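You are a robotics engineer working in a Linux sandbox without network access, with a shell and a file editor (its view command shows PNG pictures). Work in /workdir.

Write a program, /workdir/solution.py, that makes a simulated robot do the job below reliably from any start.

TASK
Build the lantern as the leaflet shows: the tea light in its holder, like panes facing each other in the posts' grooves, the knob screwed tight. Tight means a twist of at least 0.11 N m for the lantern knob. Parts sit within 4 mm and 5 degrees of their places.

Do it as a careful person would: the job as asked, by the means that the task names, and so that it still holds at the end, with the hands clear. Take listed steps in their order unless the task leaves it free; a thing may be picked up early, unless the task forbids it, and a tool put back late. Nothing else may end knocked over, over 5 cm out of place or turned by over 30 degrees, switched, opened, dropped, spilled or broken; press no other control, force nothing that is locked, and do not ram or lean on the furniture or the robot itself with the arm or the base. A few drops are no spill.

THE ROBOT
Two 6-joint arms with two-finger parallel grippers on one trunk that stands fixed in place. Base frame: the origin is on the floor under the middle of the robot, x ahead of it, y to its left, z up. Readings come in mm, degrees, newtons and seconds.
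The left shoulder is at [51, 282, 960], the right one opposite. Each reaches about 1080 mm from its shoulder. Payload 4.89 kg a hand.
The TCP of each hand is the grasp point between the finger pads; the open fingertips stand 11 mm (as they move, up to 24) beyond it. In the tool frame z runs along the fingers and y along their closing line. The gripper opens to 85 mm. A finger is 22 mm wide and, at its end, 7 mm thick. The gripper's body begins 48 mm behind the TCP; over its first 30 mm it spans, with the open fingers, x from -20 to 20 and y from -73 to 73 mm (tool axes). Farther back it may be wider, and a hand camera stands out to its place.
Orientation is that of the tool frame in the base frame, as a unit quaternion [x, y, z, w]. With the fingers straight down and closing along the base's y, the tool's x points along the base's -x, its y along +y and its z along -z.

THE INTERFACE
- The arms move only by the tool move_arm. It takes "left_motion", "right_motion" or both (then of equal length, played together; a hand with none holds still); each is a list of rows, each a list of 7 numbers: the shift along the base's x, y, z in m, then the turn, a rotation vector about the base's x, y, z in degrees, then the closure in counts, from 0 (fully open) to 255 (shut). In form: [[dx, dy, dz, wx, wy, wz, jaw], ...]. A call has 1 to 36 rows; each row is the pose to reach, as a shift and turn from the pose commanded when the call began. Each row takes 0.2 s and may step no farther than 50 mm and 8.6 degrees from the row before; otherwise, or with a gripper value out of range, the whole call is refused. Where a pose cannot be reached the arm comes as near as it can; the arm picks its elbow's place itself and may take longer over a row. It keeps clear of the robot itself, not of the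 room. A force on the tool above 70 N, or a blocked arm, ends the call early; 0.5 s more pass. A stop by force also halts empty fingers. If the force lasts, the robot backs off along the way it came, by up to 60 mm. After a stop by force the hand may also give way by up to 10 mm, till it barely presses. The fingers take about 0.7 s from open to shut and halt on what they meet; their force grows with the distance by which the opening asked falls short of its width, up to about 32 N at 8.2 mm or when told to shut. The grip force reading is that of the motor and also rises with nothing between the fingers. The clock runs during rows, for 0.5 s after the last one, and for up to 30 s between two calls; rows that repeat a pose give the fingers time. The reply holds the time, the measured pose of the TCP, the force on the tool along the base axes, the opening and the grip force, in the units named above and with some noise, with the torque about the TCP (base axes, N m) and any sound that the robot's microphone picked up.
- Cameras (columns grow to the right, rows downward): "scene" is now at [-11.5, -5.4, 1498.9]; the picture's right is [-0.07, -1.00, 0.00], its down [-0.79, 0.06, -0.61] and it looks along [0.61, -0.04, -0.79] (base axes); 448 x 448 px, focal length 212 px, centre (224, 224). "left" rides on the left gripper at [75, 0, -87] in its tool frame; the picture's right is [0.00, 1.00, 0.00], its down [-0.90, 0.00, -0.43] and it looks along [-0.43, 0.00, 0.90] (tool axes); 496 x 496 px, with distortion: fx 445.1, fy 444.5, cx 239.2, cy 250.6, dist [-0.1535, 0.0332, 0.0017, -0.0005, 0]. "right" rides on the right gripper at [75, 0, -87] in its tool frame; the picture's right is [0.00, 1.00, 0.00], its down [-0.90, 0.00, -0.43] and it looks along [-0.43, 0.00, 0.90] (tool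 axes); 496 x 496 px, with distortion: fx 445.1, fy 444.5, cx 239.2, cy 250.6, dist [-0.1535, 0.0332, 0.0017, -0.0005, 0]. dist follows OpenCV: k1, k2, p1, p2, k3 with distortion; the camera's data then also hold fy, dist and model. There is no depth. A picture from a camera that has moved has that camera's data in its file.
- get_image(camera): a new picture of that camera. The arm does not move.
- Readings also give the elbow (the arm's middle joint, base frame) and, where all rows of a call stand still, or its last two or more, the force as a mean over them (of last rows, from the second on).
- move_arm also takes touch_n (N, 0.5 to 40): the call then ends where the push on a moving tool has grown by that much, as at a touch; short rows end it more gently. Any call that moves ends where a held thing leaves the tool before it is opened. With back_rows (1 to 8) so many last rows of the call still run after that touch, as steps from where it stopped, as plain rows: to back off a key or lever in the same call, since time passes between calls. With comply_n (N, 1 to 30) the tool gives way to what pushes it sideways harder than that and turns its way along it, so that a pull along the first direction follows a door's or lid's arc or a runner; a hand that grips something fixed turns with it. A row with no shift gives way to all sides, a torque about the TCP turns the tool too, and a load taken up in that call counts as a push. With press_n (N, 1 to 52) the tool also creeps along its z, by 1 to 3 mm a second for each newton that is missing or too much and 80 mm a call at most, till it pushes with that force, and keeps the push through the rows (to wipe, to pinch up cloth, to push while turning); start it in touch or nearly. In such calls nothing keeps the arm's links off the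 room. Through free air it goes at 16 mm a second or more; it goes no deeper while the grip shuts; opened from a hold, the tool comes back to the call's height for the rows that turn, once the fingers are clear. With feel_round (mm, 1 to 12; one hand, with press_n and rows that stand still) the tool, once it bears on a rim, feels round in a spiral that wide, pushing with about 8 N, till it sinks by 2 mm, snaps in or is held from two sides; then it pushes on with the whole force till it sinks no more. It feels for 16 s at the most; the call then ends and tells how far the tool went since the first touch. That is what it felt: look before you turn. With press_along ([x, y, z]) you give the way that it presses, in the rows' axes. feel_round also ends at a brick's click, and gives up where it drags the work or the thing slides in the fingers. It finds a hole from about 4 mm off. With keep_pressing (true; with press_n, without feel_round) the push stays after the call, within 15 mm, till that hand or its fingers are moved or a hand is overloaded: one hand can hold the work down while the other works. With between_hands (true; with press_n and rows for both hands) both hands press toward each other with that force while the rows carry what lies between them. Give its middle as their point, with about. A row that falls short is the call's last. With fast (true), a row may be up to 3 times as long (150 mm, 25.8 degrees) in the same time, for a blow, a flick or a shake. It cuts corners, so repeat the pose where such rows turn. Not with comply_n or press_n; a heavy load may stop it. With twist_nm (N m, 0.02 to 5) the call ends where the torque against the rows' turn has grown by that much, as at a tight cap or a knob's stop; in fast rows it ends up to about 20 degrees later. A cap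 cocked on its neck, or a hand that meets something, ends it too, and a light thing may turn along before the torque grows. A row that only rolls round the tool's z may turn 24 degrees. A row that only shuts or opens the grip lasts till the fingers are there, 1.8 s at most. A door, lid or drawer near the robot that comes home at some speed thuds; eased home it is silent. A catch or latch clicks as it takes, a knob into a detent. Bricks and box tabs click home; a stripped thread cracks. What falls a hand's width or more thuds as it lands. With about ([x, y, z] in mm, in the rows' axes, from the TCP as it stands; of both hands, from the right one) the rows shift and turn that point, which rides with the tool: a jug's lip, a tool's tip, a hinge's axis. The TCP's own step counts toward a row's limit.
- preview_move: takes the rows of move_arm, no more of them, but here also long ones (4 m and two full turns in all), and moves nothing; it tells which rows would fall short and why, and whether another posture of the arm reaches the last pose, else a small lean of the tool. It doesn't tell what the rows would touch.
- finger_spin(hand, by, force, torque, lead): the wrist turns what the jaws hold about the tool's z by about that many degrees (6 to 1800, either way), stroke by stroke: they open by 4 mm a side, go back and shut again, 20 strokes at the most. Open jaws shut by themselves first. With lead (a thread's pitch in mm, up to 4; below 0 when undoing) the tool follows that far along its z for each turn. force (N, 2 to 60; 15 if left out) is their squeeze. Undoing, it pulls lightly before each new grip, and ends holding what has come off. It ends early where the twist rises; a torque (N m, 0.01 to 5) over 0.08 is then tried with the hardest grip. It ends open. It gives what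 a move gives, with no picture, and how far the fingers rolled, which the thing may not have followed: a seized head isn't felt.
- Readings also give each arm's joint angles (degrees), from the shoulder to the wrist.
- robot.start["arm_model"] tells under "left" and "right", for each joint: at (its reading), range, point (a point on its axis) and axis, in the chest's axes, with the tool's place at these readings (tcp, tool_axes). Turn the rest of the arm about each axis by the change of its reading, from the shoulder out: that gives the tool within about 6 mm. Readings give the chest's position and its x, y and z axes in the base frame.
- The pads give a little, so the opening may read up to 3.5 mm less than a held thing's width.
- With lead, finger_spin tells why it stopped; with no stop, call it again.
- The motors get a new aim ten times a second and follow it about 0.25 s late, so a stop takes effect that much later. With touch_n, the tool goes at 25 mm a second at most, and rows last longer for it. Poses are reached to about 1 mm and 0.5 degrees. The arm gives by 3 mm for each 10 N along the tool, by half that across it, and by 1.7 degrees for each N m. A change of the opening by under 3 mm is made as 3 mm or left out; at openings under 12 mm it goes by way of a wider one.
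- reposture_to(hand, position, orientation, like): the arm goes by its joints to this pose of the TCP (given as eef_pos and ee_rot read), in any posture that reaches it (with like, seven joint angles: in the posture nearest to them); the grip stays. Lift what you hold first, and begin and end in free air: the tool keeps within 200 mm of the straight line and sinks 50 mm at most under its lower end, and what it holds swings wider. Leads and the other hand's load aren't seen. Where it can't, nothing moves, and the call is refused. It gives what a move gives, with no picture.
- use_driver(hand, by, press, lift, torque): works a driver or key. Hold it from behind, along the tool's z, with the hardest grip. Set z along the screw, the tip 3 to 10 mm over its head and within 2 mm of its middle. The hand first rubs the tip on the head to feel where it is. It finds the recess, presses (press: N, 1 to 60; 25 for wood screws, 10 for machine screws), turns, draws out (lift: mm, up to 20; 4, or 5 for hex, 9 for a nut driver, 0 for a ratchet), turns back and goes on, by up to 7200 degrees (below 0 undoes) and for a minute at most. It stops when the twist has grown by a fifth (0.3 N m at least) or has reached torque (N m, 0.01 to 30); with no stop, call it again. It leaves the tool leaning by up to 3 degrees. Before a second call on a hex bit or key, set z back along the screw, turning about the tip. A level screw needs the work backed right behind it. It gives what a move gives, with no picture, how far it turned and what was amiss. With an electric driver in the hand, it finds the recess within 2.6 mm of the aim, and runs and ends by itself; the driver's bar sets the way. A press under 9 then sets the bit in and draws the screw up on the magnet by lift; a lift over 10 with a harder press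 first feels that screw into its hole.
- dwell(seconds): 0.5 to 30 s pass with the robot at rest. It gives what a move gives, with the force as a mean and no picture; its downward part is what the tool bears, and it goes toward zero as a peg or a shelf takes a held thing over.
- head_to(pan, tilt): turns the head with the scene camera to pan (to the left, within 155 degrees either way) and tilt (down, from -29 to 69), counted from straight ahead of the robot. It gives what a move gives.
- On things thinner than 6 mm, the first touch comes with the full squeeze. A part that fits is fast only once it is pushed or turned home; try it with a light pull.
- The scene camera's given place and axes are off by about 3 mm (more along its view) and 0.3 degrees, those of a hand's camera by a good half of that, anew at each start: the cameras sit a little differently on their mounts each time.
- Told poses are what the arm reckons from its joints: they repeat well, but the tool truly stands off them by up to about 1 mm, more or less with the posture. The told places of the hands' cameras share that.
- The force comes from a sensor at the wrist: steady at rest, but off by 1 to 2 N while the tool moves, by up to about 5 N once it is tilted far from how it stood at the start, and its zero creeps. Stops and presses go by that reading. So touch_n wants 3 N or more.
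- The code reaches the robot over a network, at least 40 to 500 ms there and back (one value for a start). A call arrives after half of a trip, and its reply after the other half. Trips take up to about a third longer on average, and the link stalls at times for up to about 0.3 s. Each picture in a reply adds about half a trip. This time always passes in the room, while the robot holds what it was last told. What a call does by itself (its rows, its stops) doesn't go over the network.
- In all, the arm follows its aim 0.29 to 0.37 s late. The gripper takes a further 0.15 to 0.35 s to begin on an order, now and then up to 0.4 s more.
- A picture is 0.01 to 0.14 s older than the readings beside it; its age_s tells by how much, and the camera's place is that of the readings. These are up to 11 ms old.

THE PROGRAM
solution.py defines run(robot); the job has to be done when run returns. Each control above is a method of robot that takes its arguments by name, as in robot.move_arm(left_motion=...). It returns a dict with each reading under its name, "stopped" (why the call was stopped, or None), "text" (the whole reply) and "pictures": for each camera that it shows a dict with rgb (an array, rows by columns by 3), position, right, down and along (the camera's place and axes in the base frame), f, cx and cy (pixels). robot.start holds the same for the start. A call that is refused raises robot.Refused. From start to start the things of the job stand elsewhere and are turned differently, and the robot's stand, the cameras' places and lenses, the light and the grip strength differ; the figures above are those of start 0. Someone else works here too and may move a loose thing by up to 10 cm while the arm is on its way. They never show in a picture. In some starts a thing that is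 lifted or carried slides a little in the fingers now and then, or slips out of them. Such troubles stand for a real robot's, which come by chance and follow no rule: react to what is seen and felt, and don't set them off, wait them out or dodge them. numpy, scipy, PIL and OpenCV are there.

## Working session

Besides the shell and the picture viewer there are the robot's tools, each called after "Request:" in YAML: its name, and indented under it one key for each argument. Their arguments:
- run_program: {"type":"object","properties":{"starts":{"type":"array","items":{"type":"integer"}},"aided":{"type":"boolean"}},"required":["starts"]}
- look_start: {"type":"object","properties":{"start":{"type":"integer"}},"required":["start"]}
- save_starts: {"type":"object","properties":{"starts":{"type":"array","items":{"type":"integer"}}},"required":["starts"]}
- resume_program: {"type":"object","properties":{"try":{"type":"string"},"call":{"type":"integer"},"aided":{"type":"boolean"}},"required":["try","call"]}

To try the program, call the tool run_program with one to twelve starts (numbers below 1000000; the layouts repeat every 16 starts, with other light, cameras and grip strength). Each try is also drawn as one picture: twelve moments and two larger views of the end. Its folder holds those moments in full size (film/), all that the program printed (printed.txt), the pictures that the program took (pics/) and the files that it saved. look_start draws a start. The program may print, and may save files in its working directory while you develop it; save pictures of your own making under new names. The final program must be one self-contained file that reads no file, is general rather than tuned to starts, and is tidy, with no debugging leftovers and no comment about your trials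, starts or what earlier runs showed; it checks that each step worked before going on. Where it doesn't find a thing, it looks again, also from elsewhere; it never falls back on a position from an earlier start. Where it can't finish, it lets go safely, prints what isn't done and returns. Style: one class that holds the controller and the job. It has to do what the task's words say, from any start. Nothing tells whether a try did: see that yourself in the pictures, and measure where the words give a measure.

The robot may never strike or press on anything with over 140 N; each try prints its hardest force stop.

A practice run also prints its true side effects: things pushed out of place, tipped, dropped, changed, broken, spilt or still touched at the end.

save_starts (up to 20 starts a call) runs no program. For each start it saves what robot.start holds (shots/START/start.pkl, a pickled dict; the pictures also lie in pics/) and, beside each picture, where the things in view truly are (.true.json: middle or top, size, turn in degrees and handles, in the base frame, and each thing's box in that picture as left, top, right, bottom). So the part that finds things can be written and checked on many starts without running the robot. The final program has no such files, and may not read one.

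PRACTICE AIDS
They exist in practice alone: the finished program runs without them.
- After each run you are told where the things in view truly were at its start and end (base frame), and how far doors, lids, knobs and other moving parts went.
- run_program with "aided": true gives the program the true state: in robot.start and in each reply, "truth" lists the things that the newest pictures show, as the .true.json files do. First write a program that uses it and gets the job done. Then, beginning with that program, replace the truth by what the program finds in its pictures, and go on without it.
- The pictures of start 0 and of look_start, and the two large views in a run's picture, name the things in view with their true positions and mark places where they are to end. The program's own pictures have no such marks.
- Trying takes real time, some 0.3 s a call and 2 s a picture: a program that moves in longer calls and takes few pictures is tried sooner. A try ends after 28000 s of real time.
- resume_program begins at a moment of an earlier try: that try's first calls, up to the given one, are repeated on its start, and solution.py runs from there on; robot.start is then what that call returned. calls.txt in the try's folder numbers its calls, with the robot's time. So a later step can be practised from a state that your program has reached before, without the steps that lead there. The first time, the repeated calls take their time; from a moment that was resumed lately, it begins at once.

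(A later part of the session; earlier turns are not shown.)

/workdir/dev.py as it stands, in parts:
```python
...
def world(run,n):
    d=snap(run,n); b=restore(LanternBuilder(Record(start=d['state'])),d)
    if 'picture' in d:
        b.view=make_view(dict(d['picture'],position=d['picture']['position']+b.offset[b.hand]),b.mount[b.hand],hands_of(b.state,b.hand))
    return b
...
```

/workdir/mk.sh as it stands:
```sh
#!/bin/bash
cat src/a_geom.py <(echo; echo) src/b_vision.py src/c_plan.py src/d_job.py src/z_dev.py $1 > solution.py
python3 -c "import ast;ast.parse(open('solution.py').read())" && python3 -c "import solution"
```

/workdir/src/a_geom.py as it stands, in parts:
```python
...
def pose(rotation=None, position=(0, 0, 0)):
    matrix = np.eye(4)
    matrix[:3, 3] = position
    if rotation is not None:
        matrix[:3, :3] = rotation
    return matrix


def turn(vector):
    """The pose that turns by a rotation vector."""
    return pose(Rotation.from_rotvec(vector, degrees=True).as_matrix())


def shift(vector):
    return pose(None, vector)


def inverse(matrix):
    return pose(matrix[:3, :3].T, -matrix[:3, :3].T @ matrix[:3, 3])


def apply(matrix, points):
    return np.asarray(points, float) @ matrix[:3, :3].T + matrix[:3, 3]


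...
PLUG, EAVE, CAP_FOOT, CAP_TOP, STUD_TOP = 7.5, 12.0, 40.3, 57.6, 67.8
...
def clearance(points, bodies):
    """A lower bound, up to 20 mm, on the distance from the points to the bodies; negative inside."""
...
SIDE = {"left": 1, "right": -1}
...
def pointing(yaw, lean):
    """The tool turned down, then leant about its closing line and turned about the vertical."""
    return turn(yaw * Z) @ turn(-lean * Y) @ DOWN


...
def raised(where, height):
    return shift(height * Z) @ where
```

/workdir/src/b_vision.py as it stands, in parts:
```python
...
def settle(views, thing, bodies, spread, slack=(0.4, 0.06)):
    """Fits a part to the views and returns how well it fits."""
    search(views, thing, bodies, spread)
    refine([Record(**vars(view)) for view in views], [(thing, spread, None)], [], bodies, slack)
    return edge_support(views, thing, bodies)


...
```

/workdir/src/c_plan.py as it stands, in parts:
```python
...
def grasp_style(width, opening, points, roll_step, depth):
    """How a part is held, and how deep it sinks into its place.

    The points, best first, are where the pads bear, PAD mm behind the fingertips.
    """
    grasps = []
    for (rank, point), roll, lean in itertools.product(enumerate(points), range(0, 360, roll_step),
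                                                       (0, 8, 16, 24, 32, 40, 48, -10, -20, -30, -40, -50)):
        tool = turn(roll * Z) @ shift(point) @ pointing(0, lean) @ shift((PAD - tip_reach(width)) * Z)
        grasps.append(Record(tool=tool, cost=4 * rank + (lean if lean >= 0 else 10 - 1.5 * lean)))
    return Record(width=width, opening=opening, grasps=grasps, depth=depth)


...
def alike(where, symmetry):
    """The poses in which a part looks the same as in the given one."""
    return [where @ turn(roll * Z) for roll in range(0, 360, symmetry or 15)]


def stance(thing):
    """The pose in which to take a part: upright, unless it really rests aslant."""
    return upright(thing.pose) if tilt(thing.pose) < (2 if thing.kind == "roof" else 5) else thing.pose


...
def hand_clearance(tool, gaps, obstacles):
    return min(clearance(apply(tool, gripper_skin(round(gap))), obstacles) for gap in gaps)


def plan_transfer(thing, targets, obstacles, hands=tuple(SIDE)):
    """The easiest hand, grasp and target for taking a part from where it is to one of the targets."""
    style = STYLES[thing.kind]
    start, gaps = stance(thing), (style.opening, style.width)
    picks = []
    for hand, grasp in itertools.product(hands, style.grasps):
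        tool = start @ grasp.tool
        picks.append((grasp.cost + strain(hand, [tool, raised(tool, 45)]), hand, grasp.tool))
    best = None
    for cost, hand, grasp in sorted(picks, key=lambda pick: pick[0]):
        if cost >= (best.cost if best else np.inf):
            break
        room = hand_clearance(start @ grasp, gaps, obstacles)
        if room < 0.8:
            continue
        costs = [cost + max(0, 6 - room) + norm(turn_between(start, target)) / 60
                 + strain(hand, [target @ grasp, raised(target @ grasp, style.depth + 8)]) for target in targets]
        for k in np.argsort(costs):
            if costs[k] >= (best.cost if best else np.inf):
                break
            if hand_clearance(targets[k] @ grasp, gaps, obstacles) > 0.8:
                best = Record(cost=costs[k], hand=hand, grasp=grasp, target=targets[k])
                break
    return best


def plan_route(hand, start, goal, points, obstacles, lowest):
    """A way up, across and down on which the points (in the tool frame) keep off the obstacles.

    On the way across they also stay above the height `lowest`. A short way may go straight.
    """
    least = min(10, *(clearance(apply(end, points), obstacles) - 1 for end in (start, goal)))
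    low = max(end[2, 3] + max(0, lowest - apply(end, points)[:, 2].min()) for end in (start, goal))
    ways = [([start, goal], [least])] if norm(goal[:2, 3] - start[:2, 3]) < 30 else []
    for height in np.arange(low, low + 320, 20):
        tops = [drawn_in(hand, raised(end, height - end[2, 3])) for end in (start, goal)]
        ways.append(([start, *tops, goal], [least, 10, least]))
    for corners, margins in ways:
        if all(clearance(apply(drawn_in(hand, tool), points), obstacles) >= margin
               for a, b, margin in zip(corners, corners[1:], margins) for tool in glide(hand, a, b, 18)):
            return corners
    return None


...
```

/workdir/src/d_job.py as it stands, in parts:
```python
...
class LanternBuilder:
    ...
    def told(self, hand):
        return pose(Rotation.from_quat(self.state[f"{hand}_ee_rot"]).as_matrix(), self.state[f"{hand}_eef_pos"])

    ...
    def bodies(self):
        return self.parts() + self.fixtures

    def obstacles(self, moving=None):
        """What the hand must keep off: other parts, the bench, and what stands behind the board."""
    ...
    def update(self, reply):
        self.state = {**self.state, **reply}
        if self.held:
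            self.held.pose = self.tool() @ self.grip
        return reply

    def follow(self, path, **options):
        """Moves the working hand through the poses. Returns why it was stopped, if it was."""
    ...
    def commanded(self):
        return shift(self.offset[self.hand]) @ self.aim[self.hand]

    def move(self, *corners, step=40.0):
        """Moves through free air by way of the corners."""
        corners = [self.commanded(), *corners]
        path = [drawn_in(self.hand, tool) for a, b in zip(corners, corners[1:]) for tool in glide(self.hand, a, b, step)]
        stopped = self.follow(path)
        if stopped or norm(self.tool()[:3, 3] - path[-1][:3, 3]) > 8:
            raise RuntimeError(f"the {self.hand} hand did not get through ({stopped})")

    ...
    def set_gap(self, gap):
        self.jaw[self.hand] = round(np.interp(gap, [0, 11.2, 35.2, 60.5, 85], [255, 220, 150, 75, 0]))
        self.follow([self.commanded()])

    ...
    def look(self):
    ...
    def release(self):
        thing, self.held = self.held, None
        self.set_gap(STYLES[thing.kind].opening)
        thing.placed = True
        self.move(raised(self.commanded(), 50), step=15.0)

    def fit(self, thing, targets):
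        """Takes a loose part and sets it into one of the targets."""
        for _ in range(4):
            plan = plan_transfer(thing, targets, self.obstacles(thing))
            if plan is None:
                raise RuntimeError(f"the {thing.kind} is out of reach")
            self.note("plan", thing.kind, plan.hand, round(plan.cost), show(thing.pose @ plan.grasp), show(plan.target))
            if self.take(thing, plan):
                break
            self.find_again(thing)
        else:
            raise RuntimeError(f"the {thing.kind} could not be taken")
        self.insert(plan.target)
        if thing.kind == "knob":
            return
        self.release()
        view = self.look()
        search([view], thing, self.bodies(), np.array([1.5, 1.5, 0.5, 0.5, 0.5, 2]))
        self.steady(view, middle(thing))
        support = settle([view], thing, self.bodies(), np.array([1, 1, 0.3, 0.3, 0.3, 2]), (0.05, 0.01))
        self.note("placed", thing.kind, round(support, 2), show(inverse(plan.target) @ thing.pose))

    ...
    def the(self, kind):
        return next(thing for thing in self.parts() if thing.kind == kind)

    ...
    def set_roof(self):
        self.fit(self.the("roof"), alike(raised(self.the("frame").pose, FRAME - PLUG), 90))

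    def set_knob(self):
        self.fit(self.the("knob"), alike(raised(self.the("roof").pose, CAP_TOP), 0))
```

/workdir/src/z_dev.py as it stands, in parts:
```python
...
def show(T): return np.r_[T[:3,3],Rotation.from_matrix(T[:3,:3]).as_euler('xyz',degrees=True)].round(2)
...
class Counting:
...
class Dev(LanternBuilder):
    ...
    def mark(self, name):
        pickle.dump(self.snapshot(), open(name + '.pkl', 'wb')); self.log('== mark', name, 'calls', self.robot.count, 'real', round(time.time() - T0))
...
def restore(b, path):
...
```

Request:
resume_program:
  try: "008_start32"
  call: 191

```text
start 32: the program ran to its end; ended at 587 s after 142 calls; force stops 0; side effects: none; picture: runs/009_start32/film.png
truly, at the start (base frame, mm): tea light holder middle [766.0, 12.0, 776.0], turned -65.0 degrees; battery tea light middle [745.0, -235.0, 790.0], turned -90.0 degrees; lantern post middle [655.0, 55.0, 836.0], turned 0.0 degrees; lantern post middle [655.0, 110.0, 836.0], turned -90.0 degrees; lantern post middle [655.0, 165.0, 836.0], turned 180.0 degrees; lantern post middle [655.0, 220.0, 836.0], turned -90.0 degrees; berry pane middle [766.0, 235.0, 821.0], turned -90.0 degrees; blue flower pane middle [766.0, 100.0, 821.0], turned -90.0 degrees; berry pane middle [826.0, 100.0, 821.0], turned -90.0 degrees; blue flower pane middle [826.0, 235.0, 821.0], turned -90.0 degrees; lantern top frame middle [657.0, -355.0, 777.0], turned -90.0 degrees; lantern roof middle [906.0, -303.0, 802.0], turned -30.0 degrees; lantern knob middle [851.0, -164.0, 783.0], turned -115.0 degrees; lantern base middle [730.0, -100.0, 783.0], turned -90.0 degrees; lantern work board middle [735.0, -100.0, 775.0], turned -90.0 degrees
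truly, at the end (base frame, mm): tea light holder middle [729.0, -101.0, 800.0], turned -110.0 degrees; battery tea light middle [728.0, -101.0, 817.0], turned -90.0 degrees; lantern post middle [679.0, -151.0, 842.0], turned 1.0 degrees; lantern post middle [780.0, -50.0, 842.0], turned -179.0 degrees; lantern post middle [780.0, -151.0, 842.0], turned 88.0 degrees; lantern post middle [679.0, -50.0, 842.0], turned -90.0 degrees; berry pane middle [730.0, -50.0, 845.0], turned 0.0 degrees; blue flower pane middle [780.0, -100.0, 845.0], turned -90.0 degrees; berry pane middle [730.0, -150.0, 845.0], turned 0.0 degrees; blue flower pane middle [679.0, -101.0, 845.0], turned -90.0 degrees; lantern top frame middle [730.0, -100.0, 908.0], turned -90.0 degrees; lantern roof middle [730.0, -101.0, 943.0], turned 0.0 degrees; lantern knob middle [851.0, -164.0, 783.0], turned -115.0 degrees; lantern base middle [729.0, -101.0, 783.0], turned -90.0 degrees; lantern work board middle [735.0, -100.0, 775.0], turned -90.0 degrees; lantern leaflet middle [1049.0, 24.0, 893.0], turned -91.0 degrees
truly, parts that move: drying box door turns from 0 (shut) to 110 (open) degrees: 0 at the start, 0 to 0 on the way, 0 at the end
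 -0.    0.14  0.24]
[515] == mark set_panes calls 287 real 645
[515] v24 plan frame right 2 [ 657.87 -302.69  796.37 -178.99   -0.28  179.65] [731.03 -99.93 899.19  -0.03   0.02  -0.23]
[526] v25 sight frame 0.9 [ 0.49  0.98 -1.87  1.22  0.6   0.21]
[527] v26 sight frame 0.95 [ 0.    0.19 -0.44 -0.58 -0.55 -0.08]
[531] v27 sight frame 0.93 [ 0.27 -0.21 -0.12 -0.44 -0.41 -0.05]
[533] v27 gap 27.9 [-1.3  0.6  3.7] 34.5
[538] v28 grip 0.93 [-0.35  0.34 -0.23 -0.   -0.29  0.38] foot [-0.1   0.34 -0.23] offset [ 0.14 -0.41  0.07]
[538] v28 grip 0.94 [-0.34  0.34 -0.25  0.15 -0.26  0.37] foot [-0.08  0.3  -0.38] offset [ 0.14 -0.41  0.07]
[540] v29 grip 0.93 [ 0.34 -0.23 -0.12 -0.03  0.07 -0.03] foot [ 0.34 -0.22 -0.09] offset [-0.18 -0.13  0.  ]
[540] v29 grip 0.92 [ 0.33 -0.2   0.01  0.22  0.06 -0.02] foot [ 0.33 -0.27 -0.19] offset [-0.18 -0.13  0.  ]
[541] v29 hover [ 0.74 -0.1  -0.14] [-0.17 -0.35 -0.  ]
[542] v29 hover [-0.06 -0.3   0.06] [-0.17 -0.35 -0.  ]
[548] v29 tap [0. 0. 0.] height 0.8 [-0.16 -0.15] [-0.8  0.   0.5]
[551] v30 placed frame 0.98 [ 0.03  0.1   0.19 -0.2  -0.2   0.02]
[551] == mark set_frame calls 309 real 699
[551] v30 plan roof right 17 [ 911.84 -302.89  831.05 -174.92   -0.51  150.31] [731.06 -99.83 908.88  -0.18   0.23  89.79]
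[556] v31 sight roof 0.99 [-0.2   1.88  1.14  0.04 -0.13  0.22]
[557] v32 sight roof 0.93 [-0.32 -0.28  0.16  0.07  0.17 -0.01]
[562] v33 sight roof 0.97 [ 0.26  0.02 -0.59 -0.15 -0.17  0.  ]
[564] v33 gap 35.9 [0.  0.2 0.9] 35.1
[569] v34 grip 0.92 [-0.34  0.16 -0.14 -0.04  0.01  0.28] foot [-0.33  0.23 -0.14] offset [-0.18 -0.07  0.06]
[569] v34 grip 0.92 [-0.34  0.19 -0.14 -0.02  0.01  0.28] foot [-0.33  0.24 -0.14] offset [-0.18 -0.07  0.06]
[571] v35 grip 0.91 [-0.04  0.34  0.29 -0.03  0.02 -0.15] foot [-0.01  0.35  0.29] offset [-0.04 -0.07  0.04]
[571] v35 grip 0.91 [-0.04  0.32  0.29 -0.04  0.03 -0.15] foot [-0.01  0.35  0.29] offset [-0.04 -0.07  0.04]
[572] v35 hover [-0.23  0.58  0.03] [-0.03  0.19  0.18]
[574] v35 hover [-0.23 -0.12  0.03] [-0.03  0.19  0.18]
[579] v35 tap [0. 0. 0.] height -0.8 [-0.23  0.04] [-0.8  0.   0.5]
[582] v36 placed roof 0.92 [-0.26  0.16 -0.71  0.05 -0.35  0.19]
[582] == mark set_roof calls 330 real 751
[582] v36 plan knob right 1 [ 852.7  -164.9   803.57 -179.46    0.14 -150.  ] [ 730.9  -100.09  965.77    0.15   -0.1   -15.02]
[587] v37 sight knob 0.96 [-0.45  1.25 -0.52  0.28 -0.03  0.  ]
TROUBLE there is no free way for the hand
[587] == mark end calls 333 real 758
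```

```bash
cd /workdir && head -70 runs/009_start32/printed.txt | grep -v "sight\|^ \[" | cut -c1-150; python3 -c "
import cv2
im=cv2.imread('runs/009_start32/film.png'); print(im.shape)"; ls runs/009_start32/film
```

```text
[342] v0 costs [[13.11 13.89  9.72  7.92]
[342] v0 plan blue pane right 14 [ 768.16   99.39  869.55 -178.63    0.31  -89.9 ] [ 781.37 -100.31  793.19    0.      0.     89.51]
[357] v3 gap 2.7 [-0.3  0.4  0.5] 29.7
[361] v4 grip 0.92 [ 0.22 -0.41  0.2  -0.07 -0.44  0.31] foot [-0.47 -0.3   0.19] offset [ 0.44  0.05 -0.74]
[361] v4 grip 0.92 [-1.01 -0.43  4.12 -0.03 -0.02  0.42] foot [-1.05 -0.39  4.12] offset [ 0.44  0.05 -0.74]
[363] v5 grip 0.93 [-0.08 -0.18  0.18  0.13  0.12  0.18] foot [ 0.12 -0.39  0.18] offset [ 0.06  0.43 -0.19]
[363] v5 grip 0.89 [-1.3  -0.25  5.88  0.04  1.81  0.12] foot [ 1.58 -0.31  5.84] offset [ 0.06  0.43 -0.19]
[365] v5 hover [ 0.37 -0.66  0.45] [-0.42 -0.15 -0.  ]
[366] v5 hover [-0.43 -0.56 -0.35] [-0.42 -0.15 -0.  ]
[367] v5 hover [-0.23 -0.66 -0.25] [-0.42 -0.15 -0.  ]
[368] v5 hover [-0.13  0.44 -0.35] [-0.42 -0.15 -0.  ]
[381] v5 tap [0. 0. 0.] height -0.1 [0.37 0.72] [-0.1  0.8  1.3]
[384] v6 placed blue pane 1.0 [ 0.6  -0.3  -0.19  0.04  0.16  0.36]
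[384] v6 plan red pane left 10 [769.08 234.92 867.92 178.64  -1.09  90.41] [730.85 -49.25 793.19   0.     0.   179.49]
[403] v9 gap 2.7 [-4.   0.1  1.2] 29.6
[411] v10 grip 0.99 [ 0.99 -0.58  0.28  0.06 -0.37  0.11] foot [ 0.42 -0.68  0.27] offset [-0.15  0.23 -0.32]
[411] v10 grip 0.94 [-1.22 -0.58  7.33  0.13  0.38  0.14] foot [-0.63 -0.79  7.34] offset [-0.15  0.23 -0.32]
[413] v11 grip 0.9 [-0.12  0.12  0.18 -0.11  0.11 -0.09] foot [0.05 0.29 0.18] offset [-0.02  0.01 -0.1 ]
[413] v11 grip 0.79 [-0.77  0.16  3.06 -0.03  0.89 -0.02] foot [0.65 0.21 3.07] offset [-0.02  0.01 -0.1 ]
[414] v11 hover [-1.54 -0.41 -0.41] [ 0.17  0.2  -0.19]
[416] v11 hover [-0.14  0.29  0.09] [ 0.17  0.2  -0.19]
[428] v11 tap [0. 0. 0.] height -0.9 [-0.24 -0.31] [-0.9  0.3  1.3]
[432] v12 placed red pane 0.93 [ 0.47  0.75 -0.86  0.08 -0.12 -0.01]
[432] v12 plan red pane left 23 [828.22 102.07 868.78 177.41   7.98  89.67] [ 731.   -150.55  793.19    0.      0.   -179.95]
[446] v15 gap 2.7 [-0.8 -0.4  0.1] 29.4
[455] v16 grip 0.94 [-0.75 -0.43  0.39  0.12 -0.34  0.25] foot [-1.29 -0.57  0.45] offset [0.03 0.29 0.01]
[455] v16 grip 0.9 [-1.43 -0.38  2.33  0.11 -0.05  0.15] foot [-1.51 -0.52  2.34] offset [0.03 0.29 0.01]
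[457] v17 grip 0.83 [ 1.16 -0.5  -0.5  -0.16  1.77 -0.19] foot [ 3.98 -0.29 -0.85] offset [-0.11  0.1  -0.24]
[457] v17 grip 0.97 [-0.79 -0.51  1.94 -0.24  0.45 -0.31] foot [-0.08 -0.18  1.86] offset [-0.11  0.1  -0.24]
[458] v17 hover [0.33 0.35 0.32] [ 0.24 -0.15 -0.08]
[471] v17 tap [0. 0. 0.] height -1.7 [0.13 0.75] [-0.9  0.2  0.8]
[474] v18 placed red pane 0.94 [-0.43 -0.46 -1.73  0.37  0.26 -0.33]
[474] v18 plan blue pane left 8 [827.9  234.63 869.72 177.38  -0.68  90.14] [ 680.82 -100.    793.19    0.      0.     89.7 ]
[491] v21 gap 2.7 [-0.5 -0.1  0.5] 29.8
[496] v22 grip 0.8 [-0.25  0.62  0.35 -0.01 -0.13 -0.03] foot [-0.45  0.63  0.35] offset [-0.17  0.17 -0.19]
[496] v22 grip 0.81 [-1.06  0.61  2.83 -0.03  0.15 -0.01] foot [-0.83  0.66  2.84] offset [-0.17  0.17 -0.19]
[498] v23 grip 0.79 [ 0.07  0.29  0.15  0.03 -0.07  0.05] foot [-0.05  0.24  0.15] offset [ 0.12 -0.07 -0.22]
[498] v23 grip 0.79 [-0.73  0.29  2.57  0.03  0.19  0.07] foot [-0.42  0.23  2.58] offset [ 0.12 -0.07 -0.22]
[500] v23 hover [ 0.46 -0.09 -0.08] [0.04 0.1  0.2 ]
[512] v23 tap [0. 0. 0.] height 0.2 [ 0.66 -0.17] [-0.8 -0.1  0.7]
[515] v24 placed blue pane 0.98 [ 0.14 -0.12  0.07 -0.    0.14  0.24]
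[515] == mark set_panes calls 287 real 645
[515] v24 plan frame right 2 [ 657.87 -302.69  796.37 -178.99   -0.28  179.65] [731.03 -99.93 899.19  -0.03   0.02  -0.23]
[533] v27 gap 27.9 [-1.3  0.6  3.7] 34.5
[538] v28 grip 0.93 [-0.35  0.34 -0.23 -0.   -0.29  0.38] foot [-0.1   0.34 -0.23] offset [ 0.14 -0.41  0.07]
[538] v28 grip 0.94 [-0.34  0.34 -0.25  0.15 -0.26  0.37] foot [-0.08  0.3  -0.38] offset [ 0.14 -0.41  0.07]
[540] v29 grip 0.93 [ 0.34 -0.23 -0.12 -0.03  0.07 -0.03] foot [ 0.34 -0.22 -0.09] offset [-0.18 -0.13  0.  ]
[540] v29 grip 0.92 [ 0.33 -0.2   0.01  0.22  0.06 -0.02] foot [ 0.33 -0.27 -0.19] offset [-0.18 -0.13  0.  ]
[541] v29 hover [ 0.74 -0.1  -0.14] [-0.17 -0.35 -0.  ]
[542] v29 hover [-0.06 -0.3   0.06] [-0.17 -0.35 -0.  ]
[548] v29 tap [0. 0. 0.] height 0.8 [-0.16 -0.15] [-0.8  0.   0.5]
[551] v30 placed frame 0.98 [ 0.03  0.1   0.19 -0.2  -0.2   0.02]
(1000, 1280, 3)
00_0s.png
01_28s.png
02_54s.png
03_85s.png
04_123s.png
05_156s.png
06_196s.png
07_246s.png
08_311s.png
09_389s.png
10_481s.png
11_587s.png
```

```bash
cd /workdir && tail -5 runs/009_start32/calls.txt && python3 - <<'E'
s=open('src/c_plan.py').read()
s=s.replace('''def plan_transfer(''','''def shaft_clearance(tool, gaps, obstacles):
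    """The least room that the hand has at a pose and on its way straight up from there."""
    room = hand_clearance(tool, gaps, obstacles)
    for height in range(15, 200, 15):
        if room > 0:
            room = min(room, hand_clearance(raised(tool, height), gaps[:1], obstacles) - 1)
    return room


def plan_transfer(''')
s=s.replace("room = hand_clearance(start @ grasp, gaps, obstacles)","room = shaft_clearance(start @ grasp, gaps, obstacles)")
s=s.replace("if hand_clearance(targets[k] @ grasp, gaps, obstacles) > 0.8","if shaft_clearance(targets[k] @ grasp, gaps, obstacles) > 0.8")
open('src/c_plan.py','w').write(s)
E
cat > e7.py <<'E'
def run(robot):
    b = restore(Dev(Counting(robot,330)),'/workdir/runs/009_start32/set_roof.pkl')
    try:
        b.set_knob(); b.mark('knob_on')
        h=b.hand
        for k in range(6):
            r=b.update(b.robot.finger_spin(hand=h,by=360,force=15,torque=0.15,lead=1.0))
            print([l for l in r['text'].split('\n') if not l.startswith(('left_','right_','chest','head','left j','right j'))], r[h+'_eef_pos'], r[h+'_ft_force'], r[h+'_ft_torque'], r[h+'_finger_gap'])
            b.aim[h]=b.told(h)
            knob=b.the('knob'); b.held=None
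            v=b.look(); s=settle([v],knob,b.bodies(),np.array([1,1,2,.5,.5,1e-3]),(.05,.01)); print('knob',s,show(inverse(b.the('roof').pose)@knob.pose))
    except RuntimeError as e: print('TROUBLE', e)
    b.mark('end')
E
./mk.sh e7.py
```

```text
329 581.6 s move_arm
330 581.7 s get_image
331 583.4 s move_arm
332 586.7 s move_arm
333 586.8 s get_image
```

Request:
resume_program:
  try: "009_start32"
  call: 330

```text
start 32: the program ran to its end; ended at 600 s after 11 calls; force stops 0; side effects: lantern knob is still touched; picture: runs/010_start32/film.png
truly, at the start (base frame, mm): tea light holder middle [766.0, 12.0, 776.0], turned -65.0 degrees; battery tea light middle [745.0, -235.0, 790.0], turned -90.0 degrees; lantern post middle [655.0, 55.0, 836.0], turned 0.0 degrees; lantern post middle [655.0, 110.0, 836.0], turned -90.0 degrees; lantern post middle [655.0, 165.0, 836.0], turned 180.0 degrees; lantern post middle [655.0, 220.0, 836.0], turned -90.0 degrees; berry pane middle [766.0, 235.0, 821.0], turned -90.0 degrees; blue flower pane middle [766.0, 100.0, 821.0], turned -90.0 degrees; berry pane middle [826.0, 100.0, 821.0], turned -90.0 degrees; blue flower pane middle [826.0, 235.0, 821.0], turned -90.0 degrees; lantern top frame middle [657.0, -355.0, 777.0], turned -90.0 degrees; lantern roof middle [906.0, -303.0, 802.0], turned -30.0 degrees; lantern knob middle [851.0, -164.0, 783.0], turned -115.0 degrees; lantern base middle [730.0, -100.0, 783.0], turned -90.0 degrees; lantern work board middle [735.0, -100.0, 775.0], turned -90.0 degrees
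truly, at the end (base frame, mm): lantern post middle [679.0, -151.0, 842.0], turned 0.0 degrees; lantern post middle [780.0, -50.0, 842.0], turned -179.0 degrees; lantern post middle [780.0, -151.0, 842.0], turned 88.0 degrees; lantern post middle [679.0, -50.0, 842.0], turned -90.0 degrees; blue flower pane middle [780.0, -100.0, 845.0], turned -90.0 degrees; berry pane middle [730.0, -150.0, 845.0], turned 0.0 degrees; blue flower pane middle [679.0, -101.0, 845.0], turned -90.0 degrees; lantern top frame middle [730.0, -100.0, 908.0], turned -90.0 degrees; lantern roof middle [730.0, -101.0, 943.0], turned 0.0 degrees; lantern knob middle [851.0, -164.0, 818.0], turned -115.0 degrees; lantern base middle [729.0, -101.0, 783.0], turned -90.0 degrees; lantern work board middle [735.0, -100.0, 775.0], turned -90.0 degrees; lantern leaflet middle [1049.0, 24.0, 893.0], turned -91.0 degrees; drying box door middle [1101.0, -376.0, 887.0], turned to 0.0 degrees (shut 0.0, open 110.0)
truly, parts that move: drying box door turns from 0 (shut) to 110 (open) degrees: 0 at the start, 0 to 0 on the way, 0 at the end
[582] v0 plan knob right 14 [ 853.95 -167.05  803.42 -179.86    7.46  -59.98] [ 730.9  -100.09  965.77    0.1     0.15 -105.02]
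[590] v1 sight knob 0.97 [-0.55  0.93 -0.55  0.46  0.25  0.  ]
[592] v2 sight knob 0.98 [-0.23  0.   -0.15  0.29  0.21  0.  ]
[596] v3 sight knob 0.97 [-0.21  0.12 -0.1  -0.02  0.05  0.  ]
[598] v3 gap 27.5 [-1.5  0.3  0.6] 34.9
TROUBLE there is no free way for the hand
[600] == mark end calls 341 real 361
```

```bash
cd /workdir && python3 - <<'E'
s=open('src/c_plan.py').read()
s=s.replace("max(0, 6 - room)","2 * max(0, 8 - room)")
s=s.replace('''    least = min(10, *(clearance(apply(end, points), obstacles) - 1 for end in (start, goal)))''','''    least = min(0.5, *(clearance(apply(end, points), obstacles) - 1 for end in (start, goal)))''')
s=s.replace("grasps.append(Record(tool=tool, cost=","grasps.append(Record(tool=tool, lean=lean, cost=")
s=s.replace("def plan_transfer(thing, targets, obstacles, hands=tuple(SIDE)):","def plan_transfer(thing, targets, obstacles, lean=90):")
s=s.replace("    for hand, grasp in itertools.product(hands, style.grasps):","    for hand, grasp in itertools.product(SIDE, (grasp for grasp in style.grasps if abs(grasp.lean) <= lean)):")
open('src/c_plan.py','w').write(s)
s=open('src/d_job.py').read()
s=s.replace("plan = plan_transfer(thing, targets, self.obstacles(thing))\n            if plan is None","plan = plan_transfer(thing, targets, self.obstacles(thing), 0 if thing.kind == 'knob' else 90)\n            if plan is None")
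open('src/d_job.py','w').write(s)
E
./mk.sh e7.py; python3 -c "
from dev import *
b=world('009','set_roof'); k=b.the('knob')
for lean in (0,90):
    p=plan_transfer(k,alike(raised(b.the('roof').pose,CAP_TOP),0),b.obstacles(k),lean)
    print(p and (p.hand,p.cost,show(stance(k)@p.grasp),shaft_clearance(stance(k)@p.grasp,(44,28),b.obstacles(k))))
"
```

```text
None
('right', np.float64(14.290346576141694), array([ 854.18, -167.29,  803.4 ,  180.  ,    8.  ,  -60.  ]), np.float64(7.865935109777752))
```

```bash
cd /workdir && sed -i "s/, 0 if thing.kind == 'knob' else 90)/)/" src/d_job.py && cat > e7.py <<'E'
def run(robot):
    b = restore(Dev(Counting(robot,330)),'/workdir/runs/009_start32/set_roof.pkl')
    try:
        b.set_knob(); b.mark('knob_on')
        h=b.hand; knob=b.the('knob'); roof=b.the('roof')
        b.look()
        b.release()
        def see():
            v=b.look(); s=settle([v],knob,b.bodies(),np.array([1,1,2,2,2,1e-3]),(.05,.01)); print('knob',s,show(inverse(roof.pose)@knob.pose))
        see()
        goal=shift(np.r_[roof.pose[:2,3],knob.pose[2,3]+17+18])@pointing(0,0)
        b.move(raised(goal,40)); see(); b.move(goal,step=10); see(); b.mark('regrip')
        for k in range(5):
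            r=b.update(b.robot.finger_spin(hand=h,by=360,force=15,torque=0.15,lead=1.0))
            print([l for l in r['text'].split('\n') if not l.startswith(('left_','right_','chest','head','left j','right j'))], r[h+'_eef_pos'], r[h+'_ft_force'], r[h+'_ft_torque'], r[h+'_finger_gap'])
            b.aim[h]=b.told(h)
            see()
    except RuntimeError as e: print('TROUBLE', e)
    b.mark('end')
E
./mk.sh e7.py
```

```text
(no output)
```

Request:
resume_program:
  try: "009_start32"
  call: 330

```text
start 32: the program ran to its end; ended at 779 s after 37 calls; force stops 0; side effects: none; picture: runs/011_start32/film.png
truly, at the start (base frame, mm): tea light holder middle [766.0, 12.0, 776.0], turned -65.0 degrees; battery tea light middle [745.0, -235.0, 790.0], turned -90.0 degrees; lantern post middle [655.0, 55.0, 836.0], turned 0.0 degrees; lantern post middle [655.0, 110.0, 836.0], turned -90.0 degrees; lantern post middle [655.0, 165.0, 836.0], turned 180.0 degrees; lantern post middle [655.0, 220.0, 836.0], turned -90.0 degrees; berry pane middle [766.0, 235.0, 821.0], turned -90.0 degrees; blue flower pane middle [766.0, 100.0, 821.0], turned -90.0 degrees; berry pane middle [826.0, 100.0, 821.0], turned -90.0 degrees; blue flower pane middle [826.0, 235.0, 821.0], turned -90.0 degrees; lantern top frame middle [657.0, -355.0, 777.0], turned -90.0 degrees; lantern roof middle [906.0, -303.0, 802.0], turned -30.0 degrees; lantern knob middle [851.0, -164.0, 783.0], turned -115.0 degrees; lantern base middle [730.0, -100.0, 783.0], turned -90.0 degrees; lantern work board middle [735.0, -100.0, 775.0], turned -90.0 degrees
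truly, at the end (base frame, mm): lantern post middle [679.0, -151.0, 842.0], turned -1.0 degrees; lantern post middle [680.0, -51.0, 842.0], turned -91.0 degrees; blue flower pane middle [679.0, -100.0, 845.0], turned -90.0 degrees; lantern top frame middle [730.0, -100.0, 908.0], turned -91.0 degrees; lantern roof middle [730.0, -100.0, 943.0], turned -1.0 degrees; lantern knob middle [730.0, -100.0, 982.0], turned 149.0 degrees; lantern base middle [730.0, -101.0, 783.0], turned -90.0 degrees; lantern work board middle [735.0, -100.0, 775.0], turned -90.0 degrees; lantern leaflet middle [1049.0, 24.0, 893.0], turned -91.0 degrees
truly, parts that move: drying box door turns from 0 (shut) to 110 (open) degrees: 0 at the start, 0 to 0 on the way, 0 at the end
[582] v0 plan knob right 14 [ 853.95 -167.05  803.42 -179.86    7.46  -59.98] [ 730.9  -100.09  965.77    0.1     0.15 -105.02]
[590] v1 sight knob 0.98 [-0.94  0.8  -0.66  0.44  0.6   0.  ]
[592] v2 sight knob 0.98 [ 0.1   0.16 -0.17  0.24  0.11  0.  ]
[596] v3 sight knob 0.99 [ 0.03  0.39 -0.08  0.04  0.01  0.  ]
[598] v3 gap 27.5 [-1.   0.4  0. ] 35.0
[606] v4 grip 0.93 [-1.26  0.27  0.72  0.01 -0.43  0.06] foot [-1.46  0.27  0.74] offset [ 0.09  0.16 -0.02]
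[606] v4 grip 0.93 [-1.59  0.26  1.21  0.01 -0.39 -0.02] foot [-1.77  0.25  1.23] offset [ 0.09  0.16 -0.02]
[608] v5 grip 0.94 [-0.53 -0.22 -0.07  0.1   0.03 -0.16] foot [-0.52 -0.27 -0.07] offset [-0.01 -0.17 -0.46]
[608] v5 grip 0.94 [-0.49 -0.17 -0.16  0.29  0.08 -0.07] foot [-0.45 -0.31 -0.16] offset [-0.01 -0.17 -0.46]
[610] v5 hover [ 0.41  0.13 -0.22] [ 0.01  0.32 -0.01]
[614] v5 tap [0. 0. 0.] height 5.2 [0.26 0.31] [-0.9 -0.1  0.5]
[614] == mark knob_on calls 349 real 43
knob 0.9438875175834367 [  0.57  -0.24  62.6    0.41   0.32 164.97]
knob 0.9305947804131318 [  0.09  -0.12  62.64   0.36  -0.12 164.97]
knob 0.8892983996969027 [  0.31   0.09  62.83   0.35  -0.01 164.97]
[621] == mark regrip calls 357 real 53
['clock: 652.6', 'fingers rolled: 360.0', 'strokes: 4'] [728.9, -100.5, 1007.1] [-0.6, 0.3, 0.0] [-0.05, -0.1, 0.0] 41.2
knob 0.949551929313785 [  0.39  -0.75  61.74   0.41   0.15 164.97]
['clock: 683.1', 'fingers rolled: 360.0', 'strokes: 4'] [729.8, -100.0, 1006.9] [-1.0, 0.4, -0.1] [-0.07, -0.16, -0.01] 41.2
knob 0.9238914412564765 [  0.61  -1.11  60.97   0.34   0.19 164.97]
['clock: 715.3', 'fingers rolled: 360.0', 'strokes: 4'] [729.9, -100.2, 1006.3] [-0.8, 0.0, 0.1] [0.0, -0.14, 0.0] 41.2
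knob 0.9153988817706704 [  1.17  -0.94  59.82   0.44   0.12 164.97]
['clock: 746.0', 'fingers rolled: 360.0', 'strokes: 4'] [731.0, -100.5, 1006.0] [-0.7, -0.2, 0.1] [0.03, -0.11, 0.0] 41.2
knob 0.9331450944718642 [  0.71  -1.42  58.66   0.45   0.19 164.97]
['clock: 778.6', 'fingers rolled: 360.0', 'strokes: 4'] [732.1, -100.5, 1008.1] [-1.1, -0.4, 0.2] [0.06, -0.18, 0.0] 41.2
knob 0.9361879359398569 [ -0.04  -1.96  57.8    0.62  -0.14 164.97]
[779] == mark end calls 367 real 260
```

```bash
cd /workdir && cat > e7.py <<'E'
def run(robot):
    b = restore(Dev(Counting(robot,367)),'/workdir/runs/011_start32/end.pkl')
    h=b.hand; knob=b.the('knob'); roof=b.the('roof')
    def see():
        v=b.look(); s=settle([v],knob,b.bodies(),np.array([1,1,2,2,2,1e-3]),(.05,.01)); s2=settle([v],roof,b.bodies(),np.array([1,1,1,1,1,3]),(.05,.01)); print('knob',round(s,2),show(inverse(roof.pose)@knob.pose),'roof',show(roof.pose))
    def tell(r): print([l for l in r['text'].split('\n') if not l.startswith(('left_','right_','chest','head','left j','right j'))], r['stopped'], r[h+'_eef_pos'], r[h+'_ee_rot'], r[h+'_ft_force'], r[h+'_ft_torque'], r[h+'_finger_gap'], r[h+'_joint angles'][-1])
    def centre():
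        goal=shift(np.r_[knob.pose[:2,3],knob.pose[2,3]+17+18])@pointing(0,0)
        b.move(goal,step=10)
    for tq in (0.16,0.16):
        see(); centre()
        tell(b.update(b.robot.finger_spin(hand=h,by=540,force=15,torque=tq,lead=1.0))); b.aim[h]=b.told(h)
    see(); centre(); b.set_gap(0); tell(b.state)
    for k in range(10):
        b.follow([b.commanded()@turn(2*Z)]); b.follow([b.commanded()]*3); print(k, b.state[h+'_ft_torque'], b.state[h+'_joint angles'][-1])
        if abs(b.state[h+'_ft_torque'][2])>.3: break
    b.set_gap(44); see()
    b.move(raised(b.commanded(),60))
    b.mark('end')
E
./mk.sh e7.py
```

```text
(no output)
```

Request:
resume_program:
  try: "011_start32"
  call: 367

```text
start 32: the program ran to its end; ended at 859 s after 24 calls; force stops 0; side effects: none; picture: runs/012_start32/film.png
truly, at the start (base frame, mm): tea light holder middle [766.0, 12.0, 776.0], turned -65.0 degrees; battery tea light middle [745.0, -235.0, 790.0], turned -90.0 degrees; lantern post middle [655.0, 55.0, 836.0], turned 0.0 degrees; lantern post middle [655.0, 110.0, 836.0], turned -90.0 degrees; lantern post middle [655.0, 165.0, 836.0], turned 180.0 degrees; lantern post middle [655.0, 220.0, 836.0], turned -90.0 degrees; berry pane middle [766.0, 235.0, 821.0], turned -90.0 degrees; blue flower pane middle [766.0, 100.0, 821.0], turned -90.0 degrees; berry pane middle [826.0, 100.0, 821.0], turned -90.0 degrees; blue flower pane middle [826.0, 235.0, 821.0], turned -90.0 degrees; lantern top frame middle [657.0, -355.0, 777.0], turned -90.0 degrees; lantern roof middle [906.0, -303.0, 802.0], turned -30.0 degrees; lantern knob middle [851.0, -164.0, 783.0], turned -115.0 degrees; lantern base middle [730.0, -100.0,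 783.0], turned -90.0 degrees; lantern work board middle [735.0, -100.0, 775.0], turned -90.0 degrees
truly, at the end (base frame, mm): lantern post middle [679.0, -149.0, 842.0], turned -2.0 degrees; lantern post middle [681.0, -49.0, 842.0], turned -92.0 degrees; blue flower pane middle [680.0, -99.0, 845.0], turned -91.0 degrees; lantern top frame middle [730.0, -100.0, 908.0], turned -92.0 degrees; lantern roof middle [730.0, -100.0, 943.0], turned -3.0 degrees; lantern knob middle [730.0, -100.0, 981.0], turned 137.0 degrees; lantern base middle [730.0, -100.0, 783.0], turned -91.0 degrees; lantern work board middle [735.0, -100.0, 775.0], turned -90.0 degrees; lantern leaflet middle [1049.0, 24.0, 893.0], turned -91.0 degrees
truly, parts that move: drying box door turns from 0 (shut) to 110 (open) degrees: 0 at the start, 0 to 0 on the way, 0 at the end
knob 0.95 [  0.01  -0.98  58.11   0.76  -0.08 166.25] roof [731.63 -99.84 907.74   0.02  -0.07  88.7 ]
   !! 370 the twist at the wrist rose to the torque asked for []
['clock: 819.8', 'fingers rolled: 372.0', 'strokes: 5', 'stopped: the twist at the wrist rose to the torque asked for'] the twist at the wrist rose to the torque asked for [731.9, -99.5, 1002.3] [-0.356, 0.934, 0.006, 0.002] [-0.7, 0.6, -0.2] [-0.1, -0.1, -0.01] 41.2 -26.8
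knob 0.98 [  0.68  -0.59  57.23   0.2    0.56 167.5 ] roof [731.09 -99.99 908.09  -0.04  -0.11  87.46]
   !! 373 the twist at the wrist rose to the torque asked for []
['clock: 836.9', 'fingers rolled: 6.0', 'strokes: 2', 'stopped: the twist at the wrist rose to the torque asked for'] the twist at the wrist rose to the torque asked for [731.5, -99.7, 1002.5] [0.075, 0.997, -0.001, 0.003] [-0.6, 0.0, 0.4] [-0.01, -0.11, 0.0] 41.2 23.8
knob 0.96 [ -0.04  -0.37  58.31   1.07  -0.08 167.37] roof [731.46 -99.65 907.62   0.01  -0.04  87.58]
['clock: 841.0'] None [731.4, -99.7, 1002.4] [-0.002, 1.0, 0.0, -0.002] [-0.4, 0.3, 0.3] [-0.07, -0.08, 0.0] 27.9 14.9
0 [-0.07, -0.06, 0.09] 16.8
1 [0.0, -0.12, 0.27] 18.3
2 [0.0, -0.03, 0.26] 20.5
3 [-0.01, -0.08, 0.23] 22.4
4 [-0.03, -0.14, 0.28] 24.4
5 [0.02, -0.03, 0.37] 26.4
knob 0.0 [  0.1   -0.06  58.64   0.49   0.24 168.07] roof [731.48 -99.76 907.82  -0.07   0.01  86.88]
[858] == mark end calls 391 real 407
```

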